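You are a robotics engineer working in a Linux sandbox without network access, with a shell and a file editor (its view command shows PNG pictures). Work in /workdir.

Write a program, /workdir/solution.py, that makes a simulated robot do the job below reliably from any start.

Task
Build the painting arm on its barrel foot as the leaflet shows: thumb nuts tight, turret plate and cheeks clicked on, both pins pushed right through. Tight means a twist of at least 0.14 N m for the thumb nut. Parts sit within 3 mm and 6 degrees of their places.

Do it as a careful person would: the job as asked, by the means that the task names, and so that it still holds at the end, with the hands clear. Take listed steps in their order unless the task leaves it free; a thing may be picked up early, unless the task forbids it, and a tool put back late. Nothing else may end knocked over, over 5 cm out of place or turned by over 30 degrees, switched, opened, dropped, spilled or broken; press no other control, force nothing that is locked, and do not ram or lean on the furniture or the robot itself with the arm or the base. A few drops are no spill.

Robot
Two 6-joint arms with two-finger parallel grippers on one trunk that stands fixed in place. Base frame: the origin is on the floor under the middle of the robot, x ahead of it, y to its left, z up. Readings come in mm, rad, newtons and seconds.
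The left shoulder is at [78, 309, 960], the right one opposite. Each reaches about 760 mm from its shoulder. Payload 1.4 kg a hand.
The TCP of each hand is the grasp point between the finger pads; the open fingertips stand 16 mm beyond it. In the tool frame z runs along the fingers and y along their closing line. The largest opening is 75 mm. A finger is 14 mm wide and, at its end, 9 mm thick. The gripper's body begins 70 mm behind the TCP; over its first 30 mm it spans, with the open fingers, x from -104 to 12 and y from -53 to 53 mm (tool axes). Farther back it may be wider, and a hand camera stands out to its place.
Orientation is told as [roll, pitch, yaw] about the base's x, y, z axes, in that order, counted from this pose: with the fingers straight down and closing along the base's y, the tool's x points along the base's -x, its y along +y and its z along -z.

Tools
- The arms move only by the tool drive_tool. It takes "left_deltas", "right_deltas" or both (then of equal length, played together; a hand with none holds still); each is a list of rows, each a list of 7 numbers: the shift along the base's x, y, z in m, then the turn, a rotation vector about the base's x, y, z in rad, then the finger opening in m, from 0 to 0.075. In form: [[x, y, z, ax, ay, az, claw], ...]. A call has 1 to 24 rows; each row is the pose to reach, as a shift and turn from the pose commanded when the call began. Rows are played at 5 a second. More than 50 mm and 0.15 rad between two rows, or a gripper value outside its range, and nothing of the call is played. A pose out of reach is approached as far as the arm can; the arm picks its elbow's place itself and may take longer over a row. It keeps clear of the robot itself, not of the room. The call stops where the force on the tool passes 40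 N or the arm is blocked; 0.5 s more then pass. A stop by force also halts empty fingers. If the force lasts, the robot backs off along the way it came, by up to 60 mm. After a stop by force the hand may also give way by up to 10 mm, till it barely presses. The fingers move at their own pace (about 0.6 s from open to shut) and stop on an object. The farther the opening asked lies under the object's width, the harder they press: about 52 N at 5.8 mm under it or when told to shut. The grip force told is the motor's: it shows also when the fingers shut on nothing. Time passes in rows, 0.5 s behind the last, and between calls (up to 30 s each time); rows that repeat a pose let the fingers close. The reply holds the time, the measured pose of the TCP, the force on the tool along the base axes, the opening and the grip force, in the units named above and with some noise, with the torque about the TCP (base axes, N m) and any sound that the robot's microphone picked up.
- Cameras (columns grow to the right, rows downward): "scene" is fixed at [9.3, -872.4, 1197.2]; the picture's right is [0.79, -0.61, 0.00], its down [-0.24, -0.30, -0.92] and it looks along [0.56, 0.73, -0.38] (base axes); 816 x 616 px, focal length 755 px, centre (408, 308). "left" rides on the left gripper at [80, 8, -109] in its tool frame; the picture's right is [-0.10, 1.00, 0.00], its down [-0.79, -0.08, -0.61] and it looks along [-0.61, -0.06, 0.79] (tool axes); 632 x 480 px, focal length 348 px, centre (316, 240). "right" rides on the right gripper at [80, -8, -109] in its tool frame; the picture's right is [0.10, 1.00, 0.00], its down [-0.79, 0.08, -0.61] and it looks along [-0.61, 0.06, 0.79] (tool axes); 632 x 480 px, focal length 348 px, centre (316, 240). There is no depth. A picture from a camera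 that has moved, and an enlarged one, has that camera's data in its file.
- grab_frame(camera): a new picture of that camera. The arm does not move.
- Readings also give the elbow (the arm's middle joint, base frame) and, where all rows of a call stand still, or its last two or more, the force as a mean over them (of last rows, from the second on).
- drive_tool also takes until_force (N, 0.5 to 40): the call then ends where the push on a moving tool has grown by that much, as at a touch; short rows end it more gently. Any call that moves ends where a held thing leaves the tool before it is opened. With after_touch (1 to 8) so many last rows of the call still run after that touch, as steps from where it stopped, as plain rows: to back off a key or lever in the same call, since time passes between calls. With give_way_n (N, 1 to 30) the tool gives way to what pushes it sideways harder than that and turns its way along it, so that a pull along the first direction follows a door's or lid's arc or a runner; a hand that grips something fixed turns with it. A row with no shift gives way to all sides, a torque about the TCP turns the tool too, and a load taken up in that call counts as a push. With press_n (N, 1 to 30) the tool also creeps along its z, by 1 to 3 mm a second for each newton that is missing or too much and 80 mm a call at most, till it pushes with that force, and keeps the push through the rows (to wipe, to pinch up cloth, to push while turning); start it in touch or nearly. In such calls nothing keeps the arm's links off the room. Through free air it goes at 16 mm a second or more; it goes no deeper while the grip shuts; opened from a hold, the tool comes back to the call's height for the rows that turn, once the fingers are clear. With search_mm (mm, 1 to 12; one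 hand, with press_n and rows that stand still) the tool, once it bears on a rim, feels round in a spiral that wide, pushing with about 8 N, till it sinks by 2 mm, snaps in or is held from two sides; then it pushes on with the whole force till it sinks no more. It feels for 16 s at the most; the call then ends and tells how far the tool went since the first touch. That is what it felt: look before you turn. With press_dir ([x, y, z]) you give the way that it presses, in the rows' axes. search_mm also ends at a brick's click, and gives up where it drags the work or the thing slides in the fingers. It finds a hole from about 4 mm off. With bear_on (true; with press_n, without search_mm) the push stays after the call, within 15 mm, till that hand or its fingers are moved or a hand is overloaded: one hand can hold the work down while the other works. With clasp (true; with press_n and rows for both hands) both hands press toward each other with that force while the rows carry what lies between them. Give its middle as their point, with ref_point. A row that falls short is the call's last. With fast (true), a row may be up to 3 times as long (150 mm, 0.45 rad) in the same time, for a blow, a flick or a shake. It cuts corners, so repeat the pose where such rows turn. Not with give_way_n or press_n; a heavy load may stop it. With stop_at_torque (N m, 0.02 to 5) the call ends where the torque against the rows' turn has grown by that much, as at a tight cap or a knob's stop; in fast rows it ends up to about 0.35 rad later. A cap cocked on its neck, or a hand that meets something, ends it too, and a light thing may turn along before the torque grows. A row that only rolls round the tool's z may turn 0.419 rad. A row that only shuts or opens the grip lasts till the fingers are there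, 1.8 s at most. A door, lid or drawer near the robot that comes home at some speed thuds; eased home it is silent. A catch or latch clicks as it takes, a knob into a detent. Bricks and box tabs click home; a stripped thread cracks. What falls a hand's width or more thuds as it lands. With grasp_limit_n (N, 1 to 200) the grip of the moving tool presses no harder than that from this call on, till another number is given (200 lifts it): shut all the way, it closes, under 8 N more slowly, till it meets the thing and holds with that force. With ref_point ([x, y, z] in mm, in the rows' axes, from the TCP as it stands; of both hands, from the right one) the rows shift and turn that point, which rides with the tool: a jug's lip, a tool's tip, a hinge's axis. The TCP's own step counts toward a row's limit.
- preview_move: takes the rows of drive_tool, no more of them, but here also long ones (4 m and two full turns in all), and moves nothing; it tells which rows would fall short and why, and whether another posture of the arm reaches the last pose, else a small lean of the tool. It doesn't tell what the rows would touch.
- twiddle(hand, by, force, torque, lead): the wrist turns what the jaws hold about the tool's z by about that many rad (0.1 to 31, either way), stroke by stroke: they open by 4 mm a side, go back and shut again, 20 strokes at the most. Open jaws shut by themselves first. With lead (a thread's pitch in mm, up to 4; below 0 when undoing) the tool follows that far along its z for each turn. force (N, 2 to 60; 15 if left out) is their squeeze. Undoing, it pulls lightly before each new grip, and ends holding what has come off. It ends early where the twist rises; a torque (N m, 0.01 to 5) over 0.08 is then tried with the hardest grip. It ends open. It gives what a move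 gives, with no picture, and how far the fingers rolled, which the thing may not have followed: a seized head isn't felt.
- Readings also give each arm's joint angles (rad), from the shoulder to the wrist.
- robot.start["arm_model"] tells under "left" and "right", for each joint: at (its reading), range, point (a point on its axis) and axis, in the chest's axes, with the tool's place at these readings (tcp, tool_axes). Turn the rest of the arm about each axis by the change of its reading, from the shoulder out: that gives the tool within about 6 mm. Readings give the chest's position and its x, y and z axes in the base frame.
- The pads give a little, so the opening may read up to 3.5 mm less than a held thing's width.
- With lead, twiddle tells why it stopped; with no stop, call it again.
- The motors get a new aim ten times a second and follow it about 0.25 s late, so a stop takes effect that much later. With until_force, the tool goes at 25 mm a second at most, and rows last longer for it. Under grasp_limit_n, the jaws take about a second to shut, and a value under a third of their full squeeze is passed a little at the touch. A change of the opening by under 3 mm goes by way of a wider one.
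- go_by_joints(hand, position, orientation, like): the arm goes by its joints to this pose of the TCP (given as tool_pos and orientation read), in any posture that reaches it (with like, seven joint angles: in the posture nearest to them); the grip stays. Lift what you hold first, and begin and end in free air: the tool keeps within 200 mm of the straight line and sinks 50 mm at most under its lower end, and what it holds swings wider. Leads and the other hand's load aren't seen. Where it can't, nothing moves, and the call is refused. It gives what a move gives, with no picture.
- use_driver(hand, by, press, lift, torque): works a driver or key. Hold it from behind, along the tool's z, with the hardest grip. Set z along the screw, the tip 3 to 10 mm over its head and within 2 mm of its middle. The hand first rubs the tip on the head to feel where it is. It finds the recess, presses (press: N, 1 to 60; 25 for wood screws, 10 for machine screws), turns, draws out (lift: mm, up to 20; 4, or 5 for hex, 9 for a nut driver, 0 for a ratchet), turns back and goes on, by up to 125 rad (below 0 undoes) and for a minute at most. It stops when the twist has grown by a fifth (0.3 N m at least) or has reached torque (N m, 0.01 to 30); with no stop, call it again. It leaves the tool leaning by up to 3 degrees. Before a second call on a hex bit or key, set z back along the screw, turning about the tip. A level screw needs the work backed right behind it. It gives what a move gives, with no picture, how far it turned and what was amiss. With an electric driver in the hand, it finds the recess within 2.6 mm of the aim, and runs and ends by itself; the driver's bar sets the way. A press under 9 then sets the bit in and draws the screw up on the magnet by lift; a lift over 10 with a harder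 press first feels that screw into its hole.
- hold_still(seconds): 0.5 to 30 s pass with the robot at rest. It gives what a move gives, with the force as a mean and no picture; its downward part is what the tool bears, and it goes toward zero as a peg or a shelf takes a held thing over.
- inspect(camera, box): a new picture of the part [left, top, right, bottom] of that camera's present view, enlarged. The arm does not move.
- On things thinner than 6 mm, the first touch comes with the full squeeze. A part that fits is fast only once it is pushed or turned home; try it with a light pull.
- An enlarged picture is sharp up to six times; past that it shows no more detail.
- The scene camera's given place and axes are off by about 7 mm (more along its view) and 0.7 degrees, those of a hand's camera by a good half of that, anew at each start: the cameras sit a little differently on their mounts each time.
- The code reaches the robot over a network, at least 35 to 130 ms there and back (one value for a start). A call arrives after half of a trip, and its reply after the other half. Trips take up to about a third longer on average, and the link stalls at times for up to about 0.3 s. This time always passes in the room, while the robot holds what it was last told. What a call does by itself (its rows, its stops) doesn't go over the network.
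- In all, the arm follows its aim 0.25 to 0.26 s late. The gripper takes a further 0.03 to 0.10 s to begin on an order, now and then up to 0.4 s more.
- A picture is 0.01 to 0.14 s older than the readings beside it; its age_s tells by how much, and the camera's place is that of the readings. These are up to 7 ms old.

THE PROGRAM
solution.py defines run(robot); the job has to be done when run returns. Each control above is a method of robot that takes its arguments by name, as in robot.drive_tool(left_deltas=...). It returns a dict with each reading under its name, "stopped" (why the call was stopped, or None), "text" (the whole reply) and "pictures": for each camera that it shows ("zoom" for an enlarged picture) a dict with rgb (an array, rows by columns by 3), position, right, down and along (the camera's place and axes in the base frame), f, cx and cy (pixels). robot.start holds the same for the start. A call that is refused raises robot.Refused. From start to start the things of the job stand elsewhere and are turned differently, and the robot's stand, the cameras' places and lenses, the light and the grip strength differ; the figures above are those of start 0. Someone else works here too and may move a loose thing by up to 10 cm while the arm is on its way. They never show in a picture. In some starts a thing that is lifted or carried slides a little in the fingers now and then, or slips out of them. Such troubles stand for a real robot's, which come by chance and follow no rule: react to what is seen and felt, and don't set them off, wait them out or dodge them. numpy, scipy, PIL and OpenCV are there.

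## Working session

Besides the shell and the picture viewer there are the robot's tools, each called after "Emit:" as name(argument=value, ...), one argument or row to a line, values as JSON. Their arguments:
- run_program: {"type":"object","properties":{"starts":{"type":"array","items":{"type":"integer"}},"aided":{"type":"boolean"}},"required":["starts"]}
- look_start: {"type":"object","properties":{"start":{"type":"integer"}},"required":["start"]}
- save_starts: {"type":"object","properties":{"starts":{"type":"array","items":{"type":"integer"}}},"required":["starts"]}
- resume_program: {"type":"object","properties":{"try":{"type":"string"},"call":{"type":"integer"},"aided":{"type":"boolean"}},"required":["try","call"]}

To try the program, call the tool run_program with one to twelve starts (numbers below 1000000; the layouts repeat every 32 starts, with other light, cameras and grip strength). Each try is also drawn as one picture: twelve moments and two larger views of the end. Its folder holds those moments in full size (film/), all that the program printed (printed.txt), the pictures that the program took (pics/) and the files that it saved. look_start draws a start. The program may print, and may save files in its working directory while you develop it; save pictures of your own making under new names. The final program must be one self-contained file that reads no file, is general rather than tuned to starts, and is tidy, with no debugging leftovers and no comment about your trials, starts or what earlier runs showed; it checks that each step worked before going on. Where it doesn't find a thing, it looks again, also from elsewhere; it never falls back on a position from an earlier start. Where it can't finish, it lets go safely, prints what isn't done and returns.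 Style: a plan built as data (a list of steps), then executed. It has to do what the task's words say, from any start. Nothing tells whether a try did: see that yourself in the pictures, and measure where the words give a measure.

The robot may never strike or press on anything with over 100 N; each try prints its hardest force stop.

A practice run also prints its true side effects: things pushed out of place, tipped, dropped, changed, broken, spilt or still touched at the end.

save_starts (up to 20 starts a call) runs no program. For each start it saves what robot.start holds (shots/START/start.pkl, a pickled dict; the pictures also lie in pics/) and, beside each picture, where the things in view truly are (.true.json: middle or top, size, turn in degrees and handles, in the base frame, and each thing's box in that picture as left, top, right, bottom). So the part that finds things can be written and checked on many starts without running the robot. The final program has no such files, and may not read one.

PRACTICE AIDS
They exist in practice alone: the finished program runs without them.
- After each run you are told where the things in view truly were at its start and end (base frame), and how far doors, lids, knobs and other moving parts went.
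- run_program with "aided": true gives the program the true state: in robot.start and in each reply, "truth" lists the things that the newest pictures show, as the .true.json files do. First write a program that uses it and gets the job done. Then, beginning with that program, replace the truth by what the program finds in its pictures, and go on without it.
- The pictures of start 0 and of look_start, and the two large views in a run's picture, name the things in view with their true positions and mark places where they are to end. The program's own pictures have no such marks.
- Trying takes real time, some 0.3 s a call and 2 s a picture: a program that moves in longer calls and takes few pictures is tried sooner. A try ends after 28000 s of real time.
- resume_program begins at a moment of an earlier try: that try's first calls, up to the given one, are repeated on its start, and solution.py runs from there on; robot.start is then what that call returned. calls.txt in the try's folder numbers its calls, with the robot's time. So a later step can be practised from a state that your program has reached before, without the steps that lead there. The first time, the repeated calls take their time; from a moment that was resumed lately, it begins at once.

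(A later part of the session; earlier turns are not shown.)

```bash
cd /workdir; ls; wc -l src/*.py; cat dev/mode.json; ls runs | tail -20; free -m; nproc
```

```text
dev
pics
runs
shots
solution.py
src
start0
view
   116 src/00_geom.py
   147 src/10_shapes.py
   223 src/20_kit.py
   210 src/25_arm.py
   220 src/30_vision.py
   131 src/35_locate.py
   128 src/40_room.py
   201 src/45_find.py
   316 src/50_grasp.py
    51 src/55_plan.py
   264 src/60_bench.py
   118 src/65_scout.py
   628 src/70_build.py
  2753 total
{"cap":2700}
021_start15
021_start9
022_start0
022_start12
022_start13
022_start2
022_start3
022_start4
022_start7
023_start13
023_start2
026_start0
027_start10
027_start14
027_start3
027_start4
027_start44
027_start5
027_start6
027_start8
               total        used        free      shared  buff/cache   available
Mem:            3987         382        3297          13         552        3605
Swap:              0           0           0
2
```

```bash
cd /workdir; cat src/70_build.py
```

```text
# ---------------------------------------------------------------- handling parts

class Handler(Scout):
    def examine(self, arm, part, *doubts, others=()):
        """Measures the part from where the hand is, and gives it up as lost if it isn't there."""
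        views = self.watch(arm, part.centre, 2 * part.shape.radius + 25)
        seen = self.refit(part, views, *doubts, others=others)
        show("examine", views, [(part.shape, part.T)])  # DEV
        if not seen:
            self.lose(part)
            raise Trouble("the part is not where it should be")
        return views

    def refit_held(self, arm, views):
        """Measures the held part, which may have slid or swung between the pads."""
        part, tool = arm.load, arm.tool()
        pads = put(tool, 7 * EZ)
        slides = [levered(spread((s, 0.6, s), (1.5, 3 * s, 1.5), tool[:3, :3]), part.centre - pads) for s in (2, 5)]
        if part.settling is None:
            seen = self.refit(part, views, spread(0.4, 0.7), *slides, least=0.27)
        else:
            others = [tool @ part.settling, halfway(part.T, tool @ part.settling)]
            seen = self.refit(part, views, spread(0.4, 0.7), slides[0] + spread(1, 4), others=others, least=0.27)
        swung = [nudged(part.T, np.r_[0, 0, 0, a * DEG * tool[:3, 1]], pads) for a in range(-105, 106, 15) if a]
        seen = seen or self.refit(part, views, slides[0] + spread(1, 2), others=swung)
        part.in_hand = inv(tool) @ part.T
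        if not seen:
            raise Trouble("the part has shifted in the fingers")

    def approach(self, part, move):
        """How wide to open the fingers for the move, and the pose to look at the part from."""
        grasp, room = part.T @ move.relabel @ move.grasp, self.room(part)
        way_in = np.array([backed(grasp, back) for back in (0, 10, 20)])
        opening = move.gap and next((move.gap + extra for extra in (20, 14)
                                     if room.takes_hand(way_in, move.gap + extra + 2, TIGHT).all()), move.gap + 8)
        room = self.room()
        for back, height in ((60, 70), (45, 60), (35, 45), (35, 0)):
            T = backed(grasp, back)
            T = shifted(T, max(0, height - put(T, 16 * EZ)[2]) * EZ)
            q = move.arm.joints(T)
            if leeway(q) > 0.06 and room.takes_path(move.arm, np.array([q]), ROOMY, [opening]):
                break
        return T, opening

    def draw_near(self, part, move):
        """Brings the hand before the part and measures it anew; returns the tool's pose for the move."""
        arm = move.arm
        self.take_up(arm)
        self.travel(arm, *self.approach(part, move))
        self.review()
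        if self.lost:
            raise Trouble("a part has been moved")
        before = part.T
        views = self.examine(arm, part, spread(0.5, 1), spread((4, 4, 1), (2, 2, 8)))
        if len(part.kind.flips) > 1 and not part.handled:
            sights = sights_of(views, self.bodies(part), part.centre, part.shape.radius + 8)
            fits = [judged(part.kind, part.T @ flip, False, 1.2, sights, None, 2000) for flip in part.kind.flips]
            log("flips", [(f.score, f.evidence) for f in fits])  # DEV
            part.T = max(fits, key=lambda fit: fit.evidence * (1.15 if fit is fits[0] else 1)).T
        grasp = part.T @ move.relabel @ move.grasp
        if pieces(before, part.T, 20) > 3 or not self.room(part).takes_hand(
                shifted(grasp, 1.5 * EZ)[None], max(arm.opening - 3, 0), TIGHT)[0]:
            raise Trouble("the part lies otherwise than it seemed to")
        part.T, part.handled = part.T @ move.relabel, True
        self.shunned.append(grasp)
        return grasp

    def pick(self, part, move, lift):
        arm, grasp = move.arm, self.draw_near(part, move)
        self.glide(arm, backed(grasp, 24))
        for _ in range(2):
            stopped = self.straight(arm, grasp, 5, until_force=15)["stopped"]
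            log("at grasp", gap(arm.tool(), grasp), arm.force)  # DEV
            if norm(gap(arm.tool(), grasp)[:3]) < 1.7:
                break
            if not stopped:
                arm.aim_checks = 1
                arm.check_aim()
        opening = arm.opening
        if norm(gap(arm.tool(), grasp)[:3]) < 5:
            self.grip(arm, move.width - 7)
        log("closed", move.width, arm.width, gap(arm.tool(), grasp), arm.force)  # DEV
        if not move.width - 3.3 < arm.width < move.gap + (0.7 if move.gap == move.width else 6):
            self.grip(arm, opening)
            self.withdraw(arm)
            self.examine(arm, part, spread(0.5, 1), spread((4, 4, 1), (2, 2, 8)))
            raise Trouble("the fingers did not close on the part")
        views = self.look(arm, (part.centre, 2 * part.shape.radius + 15))
        tool = arm.tool()
        held = nudged(pose(), gap(pose(), inv(tool) @ grasp) * (1, 0, 1, 0, 1, 0))
        part.T, part.cov = tool @ held @ inv(move.square), spread((0.6, 0.6, 0.6), (1, 1.5, 1), tool[:3, :3])
        if move.purpose == "tow":
            part.settling, askew = inv(tool) @ part.T, tool @ held @ inv(move.grasp)
            self.refit(part, views, spread(0, 0), spread(2, 4), others=[halfway(part.T, askew), askew])
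        else:
            part.settling = None
            self.refit(part, views, spread(0, 0))
        show("closed", views, [(part.shape, part.T), *arm.bodies()[:2]])  # DEV
        arm.load, part.in_hand, part.stuck, part.clarity = part, inv(tool) @ part.T, False, 0.0
        if self.straight(arm, shifted(tool, lift), 10, until_force=25)["stopped"]:
            self.release(arm)
            raise Trouble("the part would not come free")
        self.shunned.pop()
        log("lifted", arm.width, gap(pose(), part.in_hand @ move.grasp))  # DEV

    def release(self, arm):
        arm.load = None
        self.grip(arm, arm.width + 9.5)
        self.withdraw(arm)

    def put_down(self, arm, rest):
        part = arm.load
        self.travel(arm, shifted(rest, 15 * EZ) @ inv(part.in_hand))
        with contextlib.suppress(Trouble):
            self.refit_held(arm, self.watch(arm, part.centre, 2 * part.shape.radius + 25))
        self.glide(arm, shifted(rest, 5 * EZ) @ inv(part.in_hand))
        self.straight(arm, shifted(rest, -1.5 * EZ) @ inv(part.in_hand), 1.5)
        log("put down", gap(part.T, rest), arm.force)  # DEV
        self.release(arm)
        part.T, part.cov = rest, lying_doubt(1.5, 2, False)
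        self.examine(arm, part, spread(0, 0), spread((4, 4, 1), (2, 2, 8)))

    def resting_place(self, arm):
        """Where on the mat the held part can be put down, in whatever way its hold allows; None if nowhere."""
        part, room = arm.load, self.room(arm.load)
        held = Grasps(np.array(part.kind.variants)[:, None] @ inv(part.in_hand), vec(arm.width), vec(0))
        holds = Holds(room, [arm], part.kind, held)
        rests = [stop.T @ part.kind.variants[costs.argmin()]
                 for stop in sorted(holds.stopovers, key=lambda stop: stop.holds.min() + stop.cost)[:20]
                 for costs in [holds.at(stop.T)] if np.isfinite(costs.min())]
        lowest = np.r_[put(part.T, part.shape.hull), put(arm.tool(), FINGER_TIP.hull)][:, 2].min()
        rests += [shifted(part.T, spot - (*part.centre[:2], lowest - 3)) for spot in holds.spots()]
        return next((rest for rest in rests
                     if room.passable(arm, shifted(rest, 15 * EZ) @ inv(part.in_hand), arm.width, part)), None)

    def set_aside(self, arm):
        with contextlib.suppress(Trouble):
            self.refit_held(arm, self.watch(arm, arm.load.centre, 2 * arm.load.shape.radius + 25))
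        rest = self.resting_place(arm)
        if rest is None:
            raise Trouble("there is no place to put the part down")
        self.put_down(arm, rest)

    def drag(self, part, move):
        """Drags the part along under the shut fingertips."""
        arm, shift = move.arm, gap(part.T, move.rest)[:3]
        start = self.draw_near(part, move)
        self.glide(arm, shifted(start, 6 * EZ))
        self.straight(arm, shifted(start, -5 * EZ), 3, until_force=8)
        path = [shifted(arm.aimed(), share * shift) for share in np.linspace(0, 1, 21)[1:]]
        self.press(arm, -EZ, 3, 4, path)
        log("dragged", shift, gap(start, arm.tool()), arm.force)  # DEV
        part.T = shifted(part.T, gap(start, arm.tool())[:3] * (1, 1, 0))
        self.straight(arm, backed(shifted(arm.tool(), 20 * EZ), 25), 10)
        self.lose(part)
        self.search()


# ---------------------------------------------------------------- fitting parts

PITCH, RUNNING_GRIP, FULL_GRIP, TIGHT_TWIST = 1.0, 15, 200, 0.25
PLAY = spread(0.2, 0.2), spread((1.5, 1.5, 1), 1.5)    # how far a fitted part may have moved: hardly, or within its play
FOOT = vec(0, 15, 75)    # the point that the upright arm leans about


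class Fitter(Handler):
    def goal(self, step):
        parent = self.fitted.get(step.on)
        return (parent.T if parent else self.goal(next(s for s in PLAN if s.name == step.on))) @ pose(step.place)

    def miss(self, part, step):
        """The shift and turn that would bring the part's nose, or that of a look-alike pose, to its place."""
        goal = self.goal(step) @ pose(step.nose)
        V = max(step.kind.variants, key=lambda V: ((part.T @ V)[:3, :3] * goal[:3, :3]).sum())
        return gap(part.T @ V @ pose(step.nose), goal)

    def short(self, part, step):
        return self.miss(part, step)[:3] @ step.way

    def aside(self, part, step):
        miss = self.miss(part, step)[:3]
        return miss - (miss @ step.way) * step.way

    def tilt(self, part, step):
        turn = self.miss(part, step)[3:]
        return norm(np.cross(turn, step.way) if len(step.kind.variants) > 4 else turn)

    def engaged(self, part, step):
        return (norm(self.aside(part, step)) < 3.5 and self.tilt(part, step) < 10 * DEG
                and -3 < self.short(part, step) < step.stroke + 2)

    def on_rim(self, part, step):
        return self.short(part, step) > step.stroke - 3.5

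    def tool_at(self, arm, step, short):
        """The tool's pose with the held part that far short of its place."""
        return shifted(self.goal(step), -short * step.way) @ inv(arm.load.in_hand)

    def refit_parent(self, step, views):
        """Measures the part that takes the step's part."""
        parent = self.fitted[step.on]
        leaning = [PLAY[0] + levered(spread(0, 2.5), parent.centre - FOOT)] if step.frail else []
        if not self.refit(parent, views, *PLAY, *leaning, least=0.15) and step.frail:
            self.lose(parent)
            raise Trouble(f"the {step.on} has left its place")

    def check(self, arm, part, step, *doubts, others=()):
        """Measures a part that has been let go, and the one that takes it."""
        self.refit_parent(step, self.examine(arm, part, *doubts, others=others))

    def sight(self, arm, step):
        """Measures the held part and the one that takes it."""
        part = arm.load
        mouth = put(shifted(self.goal(step), -step.stroke * step.way), step.nose)
        views = self.watch(arm, (mouth + part.centre) / 2, 2 * part.shape.radius + norm(mouth - part.centre) / 2 + 25)
        self.refit_parent(step, views)
        self.refit_held(arm, views)
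        show("sight", views, [(part.shape, part.T), (self.fitted[step.on].shape, self.fitted[step.on].T)])  # DEV
        log("MISS", self.miss(part, step), arm.force)  # DEV

    def line_up(self, arm, step):
        """Brings the part to just before its hole, by the readings and then by the pictures."""
        arm.aim_checks = 0
        for _ in range(4):
            for _ in range(3):
                self.run_up(arm, self.tool_at(arm, step, step.stroke + 4), step.way)
                log("ran up", self.miss(arm.load, step))  # DEV
                if norm(self.aside(arm.load, step)) < 0.5:
                    break
            self.sight(arm, step)
            if norm(self.aside(arm.load, step)) < 0.75:
                break

    def depth(self, arm, step):
        """How far short of its place the hand has room to bring the part."""
        room = self.room(arm.load)
        for short in np.arange(step.slacks[0], step.slacks[-1] + 3.1):
            tool = self.tool_at(arm, step, short)
            if leeway(arm.joints(tool)) > 0.04 and all(room.takes_hand(tool[None], arm.width + extra, TIGHT)[0] for extra in (1, 7)):
                return short
        raise Trouble("the hand has no room with the part held so")

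    def push(self, arm, step, depth):
        """Pushes the part in till it is that far short of its place, with a wiggle where it is held up inside."""
        part, end, force = arm.load, depth - (2 if depth == step.slacks[0] else 0.5), 6 if step.frail else 9
        for wiggles in range(3):
            if wiggles:
                self.wiggle(arm, self.tool_at(arm, step, end), step.way, force - 1)
            self.creep(arm, self.tool_at(arm, step, end), step.way, force)
            log("pushed", self.miss(part, step), arm.force)  # DEV
            if step.frail or self.on_rim(part, step) or self.short(part, step) > depth + 1.5:
                self.sight(arm, step)
            if self.on_rim(part, step) or self.short(part, step) < depth + 2:
                return

    def wipe(self, arm, step):
        """Slides the part that bears on the rim across its hole, with a light push."""
        aside = self.aside(arm.load, step)
        middle = self.tool_at(arm, step, step.stroke - 3.5)
        self.through(arm, [shifted(middle, far * unit(aside))
                           for far in (*np.arange(-norm(aside), 2.6, 0.6), 1.5, 0.5, 0)])

    def feel(self, arm, step, attempt):
        """Seeks the hole with a part that bears on its rim."""
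        if attempt % 2 == 0:
            self.wipe(arm, step)
        elif step.frail:
            self.wiggle(arm, self.tool_at(arm, step, 0), step.way, 4)
        else:
            self.press(arm, step.way, 4, 10, search_mm=7)
        log("felt", attempt, self.miss(arm.load, step), arm.force)  # DEV

    def insert(self, arm, step):
        part, parent, snaps = arm.load, self.fitted[step.on], self.snaps
        part.bound_for = [shifted(self.goal(step), -share * step.stroke * step.way) for share in (0, 0.3, 0.6)]
        self.travel(arm, self.tool_at(arm, step, step.stroke + 12))
        self.sight(arm, step)
        self.shunned.append(self.tool_at(arm, step, 0))
        for attempt in range(6):
            self.line_up(arm, step)
            depth, unloaded = self.depth(arm, step), parent.T
            self.push(arm, step, depth)
            if self.on_rim(part, step) and self.snaps == snaps:
                self.feel(arm, step, attempt)
                self.push(arm, step, depth)
            if step.finish == "click" and self.snaps == snaps and not self.on_rim(part, step):
                self.press(arm, step.way, 12, 10)
                self.sight(arm, step)
            part.clicked = step.finish == "click" and self.snaps > snaps
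< truncated lines 290-325 >
..., 0, left)
            if left < 0.8 or step.finish == "click":
                break
        log("poked", gap(arm.tool(), home), arm.force)  # DEV
        part.T = shifted(self.goal(step), -left * step.way)
        self.straight(arm, shifted(arm.tool(), -20 * step.way), 10)
        self.check(arm, part, step, spread(0.7, 1), spread(1 + 3 * np.abs(step.way), 3))

    def screw(self, nut, step):
        """Turns the nut down, stroke by stroke, and tightens it."""
        room = self.room()
        for arm, grasp, sweep in Holds(self.room(nut), self.arms, NUT, None, self.shunned).sweeps(self.goal(step)):
            if room.passable(arm, backed(self.goal(step) @ grasp, 40), 28):
                break
        else:
            raise Trouble("the fingers have no room to turn the nut")
        log("sweep", arm.hand, grasp, sweep / DEG)  # DEV

        def turned_to(a):
            return shifted(self.goal(step), height * EZ) @ pose(R=rz(-a)) @ grasp

        def stroke(end, pace, grip, twist):
            """Turns the nut with that grip, lets go and turns back; returns how far it got if the twist stopped it."""
            self.drive(arm, [], 0, 1, grasp_limit_n=grip)
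            held, start = abs(arm.width - 18.8) < 2, arm.tool()
            stopped = held and self.through(arm, map(turned_to, np.linspace(0, end, int(end / pace) + 2)[1:]),
                                            stop_at_torque=twist)["stopped"]
            got = -gap(start, arm.tool())[5]
            log("stroke", grip, arm.width, got / DEG, arm.torque * 100, arm.force)  # DEV
            self.drive(arm, [], 28, 1, grasp_limit_n=FULL_GRIP)
            self.through(arm, map(turned_to, np.linspace(got, 0, int(abs(got) / 0.13) + 3)[1:]))
            if not held:
                self.withdraw(arm)
                raise Trouble("the fingers did not close on the nut")
            return got if stopped else None

        def measured():
            nut.T, nut.cov = shifted(self.goal(step), height * EZ), spread((0.3, 0.3, 0.8), 0.3)
            self.examine(arm, nut, spread(0, 0))
            log("NUT", self.short(nut, step))  # DEV
            return self.short(nut, step)

        height = self.short(nut, step)
        self.take_up(arm)
        self.travel(arm, backed(turned_to(0), 35), 28)
        height = measured()
        self.glide(arm, turned_to(0))
        heights = [height]
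        while height > 0.6 and (len(heights) < 4 or height < heights[-4] - 0.8):
            for _ in range(3 if height > 1.3 else 1):
                height -= PITCH * sweep / (2 * np.pi)
                if stroke(sweep, 0.13, RUNNING_GRIP, 0.12) is not None:
                    break
            heights.append(height := measured())
        tight = 0
        while height < 1.5 and tight < 2 and len(heights) < 30:
            got = stroke(min(sweep, 1.0), 0.035, FULL_GRIP, TIGHT_TWIST)
            tight = 0 if got is None else tight + 1
            heights.append(height)
        height = measured()
        self.withdraw(arm)
        if tight < 2 or height > 1.2:
            raise Trouble("the nut did not come tight")


# ---------------------------------------------------------------- carrying out the plan

class Builder(Fitter):
    def part_for(self, step):
        if all(part.kind is not step.kind for part in self.loose()):
            self.missing, self.lost = [], self.lost + self.missing
            self.search()
        parts = [part for part in self.loose() if part.kind is step.kind]
        if not parts:
            raise Impasse(f"the {step.name} is not to be found")
        if len(parts) == 1:
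            return parts[0]
        return min(parts, key=lambda part: (not self.engaged(part, step),
                                            Holds(self.room(part), self.arms, part.kind).at(part.T, rough=True).min()))

    def way_out(self, part, step):
        """The way along which the part sits where it is, and how far it has to go back to come free."""
        if self.engaged(part, step):
            return step.way, step.stroke + 8 - self.short(part, step)
        sunk = -self.room(part).headroom(put(part.T, part.shape.cover(4)), 1).min()
        return -EZ, float(np.clip(sunk + 6, 20, 80))

    def options(self, part, planner, direct, way, far):
        """The moves to go on with, the better sorts first."""
        room = self.room(part)
        picks = Holds(room, self.arms, part.kind, None, self.shunned).at(part.T, way, far)
        if np.isfinite(picks).any():
            yield from planner.moves(part.T, picks, direct)
        fetcher = Fetcher(room, self.arms, part.kind, part.T, self.shunned)
        yield from fetcher.tows(way, far)
        yield from fetcher.drags()

    def advance(self, part, planner, direct=True):
        """Makes the next move with the part; returns the arm if that now holds it for its place."""
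        room, (way, far) = self.room(), self.way_out(part, planner.step)
        for move in self.options(part, planner, direct, way, far):
            if room.passable(move.arm, *self.approach(part, move)):
                break
        else:
            raise Trouble("there is no way to take hold of the part")
        log("plan", move.purpose, move.arm.hand, move.cost, move.width, move.gap, move.rest, part.T @ move.relabel @ move.grasp)  # DEV
        if move.purpose == "drag":
            return self.drag(part, move)
        self.pick(part, move, -far * way)
        if move.purpose == "tow":
            return self.set_aside(move.arm)
        return move.arm if move.purpose == "fit" else self.put_down(move.arm, move.rest)

    def rooms_to_come(self, step):
        """The step's part, the room as it will be at that step, and the room that is free both now and then."""
        loose, added = self.loose(), []
        for earlier in PLAN[:PLAN.index(step) + 1]:
            if earlier.name not in self.fitted:
                part = next((p for p in loose if p.kind is earlier.kind), None)
                loose = [p for p in loose if p is not part]
                added.append((earlier.kind.shape, self.goal(earlier)))
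        stay = [(MAT, pose()), (STANDS, pose()), *[(p.shape, p.T) for p in [*loose, *self.fitted.values()]]]
        return part, Room(stay + added[:-1] + self.furniture), Room(self.bodies(part) + added[:-1] + self.furniture)

    def make_ready(self, step):
        """Moves the step's part now, if it lies out of reach or the growing work would bar the way to it."""
        for _ in range(4):
            part, later, both = self.rooms_to_come(step)
            if part is None:
                return
            planner = Planner(both, self.arms, step, self.goal(step), self.shunned)
            then, now = (planner.value(Holds(room, self.arms, part.kind).at(part.T)) for room in (later, self.room(part)))
            log("ready", step.name, then, now)  # DEV
            if then < now + 1.5:
                return
            self.advance(part, planner, direct=False)

    def bring(self, part, step):
        """Brings the part into its place, or as near to it as the hand has room."""
        planner = Planner(self.room(part), self.arms, step, self.goal(step), self.shunned)
        for _ in range(7):
            if arm := self.advance(part, planner):
                break
        else:
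            raise Trouble("the part could not be turned the right way")
        self.insert(arm, step)
        left = max(self.short(part, step), 0)
        self.release(arm)
        sunk = [shifted(self.goal(step), -share * left * step.way) for share in ((0.5, 0) if left > 4 else (0,))]
        self.check(arm, part, step, spread(0.6, 1), spread(1 + 3 * np.abs(step.way), 3), others=sunk)
        log("LET GO", self.miss(part, step), part.clicked)  # DEV

    def seated(self, part, step):
        if step.finish == "click":
            return part.clicked
        return self.short(part, step) < 1.5 and norm(self.aside(part, step)) < 2.5 and self.tilt(part, step) < 5 * DEG

    def fit(self, step):
        if step.on not in self.fitted:
            return
        part = self.part_for(step)
        if not part.clicked and (part.stuck or not self.engaged(part, step)):
            self.bring(part, step)
        if not part.clicked and not self.engaged(part, step):
            raise Trouble("the part did not stay in its place")
        if step.finish == "screw":
            part.stuck = self.short(part, step) > step.stroke - 3.5
            if part.stuck:
                raise Trouble("the nut is not on its thread")
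            self.screw(part, step)
        else:
            for force in (6, 7, 8) if step.frail else (14, 20, 26) if step.finish == "click" else (8, 12, 16):
                if step.backs and not self.seated(part, step):
                    snaps = self.snaps
                    self.poke(part, step, force)
                    part.clicked = step.finish == "click" and self.snaps > snaps
            part.stuck = not self.seated(part, step)
            if part.stuck:
                raise Trouble("the part is not home")
        log("PLACED", step.name, self.miss(part, step))  # DEV
        self.fitted[step.name] = part

    def click_again(self):
        """A pop tells that a clicked part has come loose: presses them in turn till as many have clicked."""
        steps = [step for step in reversed(PLAN) if step.finish == "click" and step.name in self.fitted]
        for force, step in itertools.product((16, 24), sorted(steps, key=lambda step: step.name != "far cheek")):
            if self.pops > 0:
                snaps = self.snaps
                with contextlib.suppress(Trouble):
                    self.poke(self.fitted[step.name], step, force)
                self.pops -= self.snaps - snaps
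        if self.pops > 0:
            print("A clicked part popped, and was not heard to click again.")
        self.pops = 0

    def let_down(self, arm):
        """Lowers the held part where it is, till it touches something, and lets go."""
        part = arm.load
        height = self.room(part).headroom(put(part.T, part.shape.cover(5)), 0).min()
        with contextlib.suppress(Trouble):
            self.straight(arm, shifted(arm.tool(), -max(height, 0) * EZ), 6, until_force=8)
        if arm.load:
            self.lose(part)
            self.release(arm)

    def back_away(self, arm):
        away = arm.tool() if arm.load else backed(arm.tool(), 30)
        self.straight(arm, shifted(away, 25 * EZ), 8, until_force=15)

    def clear_hands(self):
        """Puts down what is held and parks the arms; a hand that is hemmed in backs away first."""
        for arm in sorted(self.arms, key=lambda arm: not arm.load):
            for way_out in (self.back_away, self.let_down, None):
                try:
                    if arm.load:
                        self.set_aside(arm)
                    self.park(arm)
                    break
                except Trouble as error:
                    log("TROUBLE clearing", error)  # DEV
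                    if way_out is None:
                        raise
                    with contextlib.suppress(Trouble):
                        (way_out if arm.load else self.back_away)(arm)

    def persist(self, action, step, tries):
        """Tries the action till it works; after a trouble it clears the hands and looks where the parts are."""
        self.shunned, trouble = [], None
        for _ in range(tries):
            try:
                if trouble:
                    self.clear_hands()
                    self.review()
                if self.lost:
                    self.search()
                if self.pops:
                    self.click_again()
                return action(step)
            except (Trouble, self.robot.Refused) as error:
                log("TROUBLE", step.name, error)  # DEV
                trouble = error
        raise Impasse(f"{step.name}: {trouble}")

    def loosened(self):
        """Looks at the finished arm from several sides; returns the names of the parts that have left their places."""
        middle, steps = vec(0, 0, 130), [step for step in PLAN if step.finish == "push" or step.on in ("forearm", "wrist block")]
        views = [view for arm in self.arms for view in self.visit(arm, [(middle, 0)], 300, (middle, 200))]
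        views.append(self.scene_view(middle, 220))
        for name in ("upper link", "forearm"):
            self.refit(self.fitted[name], views, *PLAY)
        faults = []
        for step in steps:
            part = self.fitted[step.name]
            if not self.refit(part, views, spread(0.5, 1), spread(2 + 2 * np.abs(step.way), 3), least=0.15):
                self.lose(part)
                return [*faults, step.name]
            log("WORK", step.name, self.miss(part, step))  # DEV
            faults += [] if self.seated(part, step) else [step.name]
        show("work", views, [(p.shape, p.T) for p in self.fitted.values()])  # DEV
        return faults

    def prepare(self):
        """Moves the parts that lie awkwardly; one that can't be got at is tried again after the others."""
        waiting = [step for step in PLAN if not step.home]
        if ONLY: waiting = [step for step in waiting if step.name in ONLY]  # DEV
        for step in waiting * 2:
            if step in waiting:
                with contextlib.suppress(Impasse):
                    self.persist(self.make_ready, step, 3)
                    waiting.remove(step)

    def build(self):
        if not self.arms:  # DEV
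            self.set_up()  # DEV
            checkpoint(self, "prepare")  # DEV
        if len(self.fitted) == 1 and not getattr(self, "prepared", 0):  # DEV
            self.prepare(); self.prepared = 1  # DEV
        #FINAL self.set_up()
        #FINAL self.prepare()
        for _ in range(len(PLAN) + 12):
            step = next((step for step in PLAN if step.name not in self.fitted), None)
            if ONLY: step = next((step for step in PLAN if step.name not in self.fitted and step.name in ONLY), None)  # DEV
            checkpoint(self, step.name if step else "inspect")  # DEV
            if step and step.name == UPTO: return  # DEV
            if step:
                self.persist(self.fit, step, 8)
            elif faults := self.persist(lambda _: self.loosened(), PLAN[-1], 3):
                self.fitted = {name: part for name, part in self.fitted.items() if name not in faults}
            else:
                return
        raise Impasse("some parts do not stay in their places")


def run(robot):
    builder = Builder(robot)
    try:
        builder.build()
        print("The painting arm is built.")
    except (Impasse, Trouble, robot.Refused) as error:
        print(f"Stopped: {error}.")
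        print("Not done:", ", ".join(step.name for step in PLAN if step.name not in builder.fitted) or "the last check")
    finally:
        with contextlib.suppress(Trouble, robot.Refused):
            builder.clear_hands()
```

```bash
cd /workdir; sed -n 285,328p src/70_build.py; cat src/55_plan.py; cat src/65_scout.py
```

```text
                self.push(arm, step, depth)
            if step.finish == "click" and self.snaps == snaps and not self.on_rim(part, step):
                self.press(arm, step.way, 12, 10)
                self.sight(arm, step)
            part.clicked = step.finish == "click" and self.snaps > snaps
            if part.clicked or not self.on_rim(part, step) and self.short(part, step) < max(step.slacks[-1], depth) + 3.5:
                return self.shunned.pop()
            parent.T = unloaded
            out = step.stroke + 5 - self.short(part, step)
            if self.straight(arm, shifted(arm.tool(), -out * step.way), 3, until_force=14 if step.frail else 25)["stopped"]:
                return None
        raise Trouble("the part would not go in")

    def way_to_poke(self, part, step, left):
        """An arm and its tool's pose on the part from which to push it in by what is left."""
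        goal, room = self.goal(step), self.room()
        at_home = Room(self.bodies(part) + self.furniture + [(part.shape, goal)])
        for point in step.backs:
            pokes = pokes_at(vec(*point), step.way)
            holds = Holds(at_home, self.arms, part.kind, pokes, self.shunned)
            for a, _, k in holds.distinct(holds.at(goal, step.way, left + 5), 30):
                if room.passable(self.arms[a], shifted(goal @ pokes.tools[0, k], -(left + 15) * step.way), 0):
                    return self.arms[a], pokes.tools[0, k]
        raise Trouble("no fingertip can get at the part")

    def poke(self, part, step, force):
        """Pushes the part home with the shut fingertips."""
        left = max(self.short(part, step), 0)
        arm, poke = self.way_to_poke(part, step, left)
        log("poke", arm.hand, left, poke)  # DEV
        self.take_up(arm)
        self.travel(arm, shifted(self.goal(step) @ poke, -(left + 15) * step.way), 0)
        self.check(arm, part, step, spread(0.5, 1))
        home, arm.aim_checks = shifted(self.goal(step) @ poke, 4 * step.way), 0
        self.run_up(arm, shifted(home, -(left + 4) * step.way), step.way)
        beyond = shifted(home, (force / STIFFNESS if step.finish == "click" else force / 3) * step.way)
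        for wiggles in range(3):
            if wiggles:
                self.wiggle(arm, beyond, step.way, min(force, 6))
            self.creep(arm, beyond, step.way, force)
            left = np.clip(gap(arm.tool(), home)[:3] @ step.way, 0, left)
            if left < 0.8 or step.finish == "click":
                break
        log("poked", gap(arm.tool(), home), arm.force)  # DEV
# ---------------------------------------------------------------- the plan

@dataclass(eq=False)
class Step:
    """One part to fit. Its place is given in the frame of the earlier step's part that takes it."""
    name: str
    kind: Kind
    on: str
    place: tuple
    stroke: float                 # how far it goes in
    home: tuple | None = None     # its holder on the mat, if it has one
    way: np.ndarray = field(default_factory=lambda: -EZ)
    nose: tuple = (0, 0, 0)       # the point that goes in first
    backs: list | tuple = ()      # where a fingertip may push it home
    slacks: tuple = (0,)          # how far short of its place it may be let go
    finish: str = "seat"          # seat, screw, click or push

    @property
    def frail(self):
        """Whether the part goes onto the upright arm, whose clicked joints bear little side load."""
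        return self.on in ("upper link", "forearm", "wrist block")


PLAN = [
    Step("battery", BATTERY, "barrel", (0, -33.6, 12), 34, backs=[(0, 0, 48.3)], slacks=(0, 5, 10)),
    Step("base servo", SERVO, "barrel", (0, 0, 18), 28, nose=(0, 10, 0), backs=[(0, 0, 59.8)], slacks=(0, 5, 12)),
    Step("far spacer", SPACER, "barrel", (42, 0, 46), 30, slacks=(0, 6, 12)),
    Step("near spacer", SPACER, "barrel", (-42, 0, 46), 30, slacks=(0, 6, 12)),
    Step("bridge plate", BRIDGE, "barrel", (0, 0, 58), 20, home=(-35, 125, 8), slacks=(0, 3)),
    Step("far thumb nut", NUT, "barrel", (42, 0, 63), 13, slacks=(5.5,), finish="screw"),
    Step("near thumb nut", NUT, "barrel", (-42, 0, 63), 13, slacks=(5.5,), finish="screw"),
    Step("bearing ring", RING, "base servo", (0, 0, 45), 15, home=(-30, 205, 8), slacks=(0, 2, 4)),
    Step("turret plate", TURRET, "base servo", (0, 0, 51), 9, home=(70, 180, 8),
         backs=[(0, 0, 9.9), (0, -12, 9.9)], finish="click"),
    Step("far cheek", CHEEK, "turret plate", (15.1, 24.5, 0), 10, home=(70, 280, 1),
         backs=[(0, 0, 53.9), (5.5, 0, 53.9)], finish="click"),
    Step("near cheek", CHEEK, "turret plate", (-15.1, 24.5, 0), 10, home=(-5, 280, 1),
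         backs=[(0, 0, 53.9), (-5.5, 0, 53.9)], finish="click"),
    Step("upper link", LINK, "turret plate", (0, 24.5, 3.8), 50, home=(80, -320, 0), backs=[(0, 0, 114)]),
    Step("shoulder pin", SHOULDER_PIN, "upper link", (-18.1, 0, 38.2), 44, home=(-130, -130, 15), way=EX,
         nose=(44, 0, 0), backs=[(-12, 0, 0)], slacks=(6, 10, 18, 26), finish="push"),
    Step("forearm", FOREARM, "upper link", (0, 0, 100.2), 31, nose=(0, 0, -14)),
    Step("elbow pin", ELBOW_PIN, "upper link", (-11.9, 0, 100.2), 32, home=(-130, -190, 15), way=EX,
         nose=(32, 0, 0), backs=[(-12, 0, 0)], slacks=(6, 12, 18), finish="push"),
    Step("wrist block", BLOCK, "forearm", (0, -83.9, 2.1), 19.5, backs=[(0, 0, 21.8)], slacks=(0, 5)),
    Step("wrist servo", WRIST_SERVO, "wrist block", (0, 18, 9.9), 12, backs=[(5.55, 0, 29.9)], slacks=(0, 3, 6)),
    Step("brush", BRUSH, "wrist block", (0, -18, 21.8), 68, home=(-80, -310, 70), nose=(0, 0, -68),
         backs=[(0, 0, 21.9)], slacks=(3, 12, 25)),
]


# ---------------------------------------------------------------- knowing where the parts are

SWEEP = ((-20, 130, 0), (-120, 130, 1.2), (-130, 330, 0), (-30, 300, -1.2), (110, 330, 0), (110, 100, 0))
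CLOSER_SWEEP = ((-150, 40, 0.8), (-170, 200, -0.8), (-140, 400, 0.8), (0, 420, -0.8), (0, 220, 0.8), (150, 380, 0.8),
                (160, 200, -0.8), (150, 20, 0.8))


class Scout(Bench):
    def set_up(self):
        """Finds the mat, and places the cameras and the arms on it."""
        start = self.robot.start
        picture = start["pictures"]["scene"]
        T = find_mat(picture)
        if T is None:
            picture = self.picture("scene")
            T = find_mat(picture)
        if T is None:
            raise Trouble("the mat is not to be seen")
        told = picture_pose(picture)
        origin = np.r_[(told @ inv(T) + shifted(told, -T[:3, 3]))[:2, 3] / 2, MAT_HEIGHT]
        chest = pose(start["chest position"] - origin)
        self.furniture = [(TRUNK, chest), (CLOTH, pose()), (LEAFLET, pose((190, 0, 0)))]
        for hand in SIDES:
            self.arms.append(arm := Arm(hand, chest, None))
            arm.take(start)
            arm.forget_aim()
            arm.told_mount = inv(arm.read) @ picture_pose(start["pictures"][hand])
            arm.mount = true_mount([View(start["pictures"][hand], arm.told_mount)], arm.told_mount)
        self.parts += [Part(s.kind, pose(s.home), spread((0.5, 0.5, 0.3), (0.3, 0.3, 1)), handled=True)
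                       for s in PLAN if s.home]
        self.lost += sorted((Part(s.kind, None, None) for s in PLAN if not s.home), key=lambda p: -p.kind.bulk)
        for arm in self.arms:
            self.park(arm)
        self.scene = self.view(self.picture("scene"), "scene", T)
        views = [self.scene, self.scene_view(30 * EZ, 170), *self.scene_tiles()]
        fit_camera(views, spread(1.5, 0.15), self.bodies(), self.landmarks(), 4)
        self.casts["scene"] = self.scene.cast
        views += self.sweep(SWEEP, 330)
        self.furniture[0] = TRUNK, pose(np.mean([arm.base()[:3, 3] for arm in self.arms], 0))
        self.find(views)
        self.review()

    def scene_tiles(self):
        return [self.scene_view(vec(x, y, 0), 260) for x in (-110, 90) for y in (-310, -40, 240)]

    def sweep(self, stations, distance):
        """Each hand's views of its half of the table."""
        return [view for arm in self.arms for view in self.visit(
            arm, [(vec(x, -20 - y * arm.side, 0), roll * arm.side) for x, y, roll in stations], distance)]

    def views_round(self, point):
        arms = sorted(self.arms, key=lambda arm: norm(arm.shoulder() - point))
        stations = [(point + (0, -50, 0), 1.2), (point + (50, 0, 0), 0), (point + (0, 50, 0), -1.2)]
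        return [*self.visit(arms[0], stations, 280), *self.visit(arms[1], stations[1:2], 300), self.scene_view(point, 260)]

    def search(self):
        """Looks for the lost parts: round where they were last, then all over the table. The rest count as missing."""
        last_seen = [part.centre * (1, 1, 0) for part in self.lost if part.T is not None]
        views = []
        for more in (lambda: [view for point in last_seen for view in self.views_round(point)],
                     lambda: self.sweep(CLOSER_SWEEP, 270) + self.scene_tiles(), lambda: self.sweep(SWEEP, 330)):
            views += more()
            self.find(views)
            if not self.lost:
                return
        self.missing, self.lost = self.missing + self.lost, []

    def find(self, views):
        """Looks in the views for each lost part."""
        if not views:
            return
        colours = {part.kind.colour for part in self.lost}
        spots, raised_spots = blobs(views, self.bodies() + [(CLOTH, pose())], colours), {}
        if any(part.handled for part in self.lost):
            raised_spots = blobs_on_top(views, self.bodies(), colours)
        for part in list(self.lost):
            best = None
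            if part.T is not None and self.refit(part, views, spread(1, 2), others=part.bound_for, least=0.36):
                self.found(part)
                continue
            for spot in spots[part.kind.colour] + raised_spots.get(part.kind.colour, []):
                taken = any(p.shape.distance(put(inv(p.T), [spot]))[0] < 4 for p in self.parts)
                if not taken and not (best and best.score > 0.33):
                    fit = recognise(part.kind, spot, views, self.bodies())
                    log("find", name_of(part.kind), spot, fit and (fit.score, fit.support, fit.T))  # DEV
                    best = fit if fit and (not best or fit.score > best.score) else best
            if best and best.score > 0.27:
                part.T, part.cov = best.T, 4 * best.cov + lying_doubt(0.5, 1, best.tipped)
                self.found(part)

    def found(self, part):
        log("FOUND", name_of(part.kind), part.T)  # DEV
        part.clarity = 0.0
        self.lost.remove(part)
        self.parts.append(part)
        foot = max(self.furniture[-1][1][0, 3], put(part.T, part.shape.hull)[:, 0].max() + 8)
        self.furniture[-1] = LEAFLET, pose(foot * EX)

    def likeness(self, part, view):
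        """How well the view bears out the part's pose; None if it doesn't show enough of it."""
        sights = clearest([view], self.bodies(part), part.centre, part.shape.radius + 5)
        fit = sights and fit_shape(part.shape, part.T, part.cov + spread(0.4, 0.7), sights, 2, 120)
        return fit.score if fit and sum(len(p.J) for p in fit.probes) > 25 else None

    def review(self):
        """Checks with the fixed camera that the loose parts still lie where they did."""
        view = self.scene_view()
        for part in self.loose():
            clarity = self.likeness(part, view)
            if clarity is not None and clarity < 0.6 * part.clarity:
                close = self.likeness(part, self.scene_view(part.centre, 2 * part.shape.radius + 40))
                log("REVIEW", name_of(part.kind), part.clarity, clarity, close)  # DEV
                if close is not None and close < min(0.27, 0.7 * part.clarity):
                    self.lose(part)
                part.clarity = clarity
            part.clarity = part.clarity or clarity or 0.0
```

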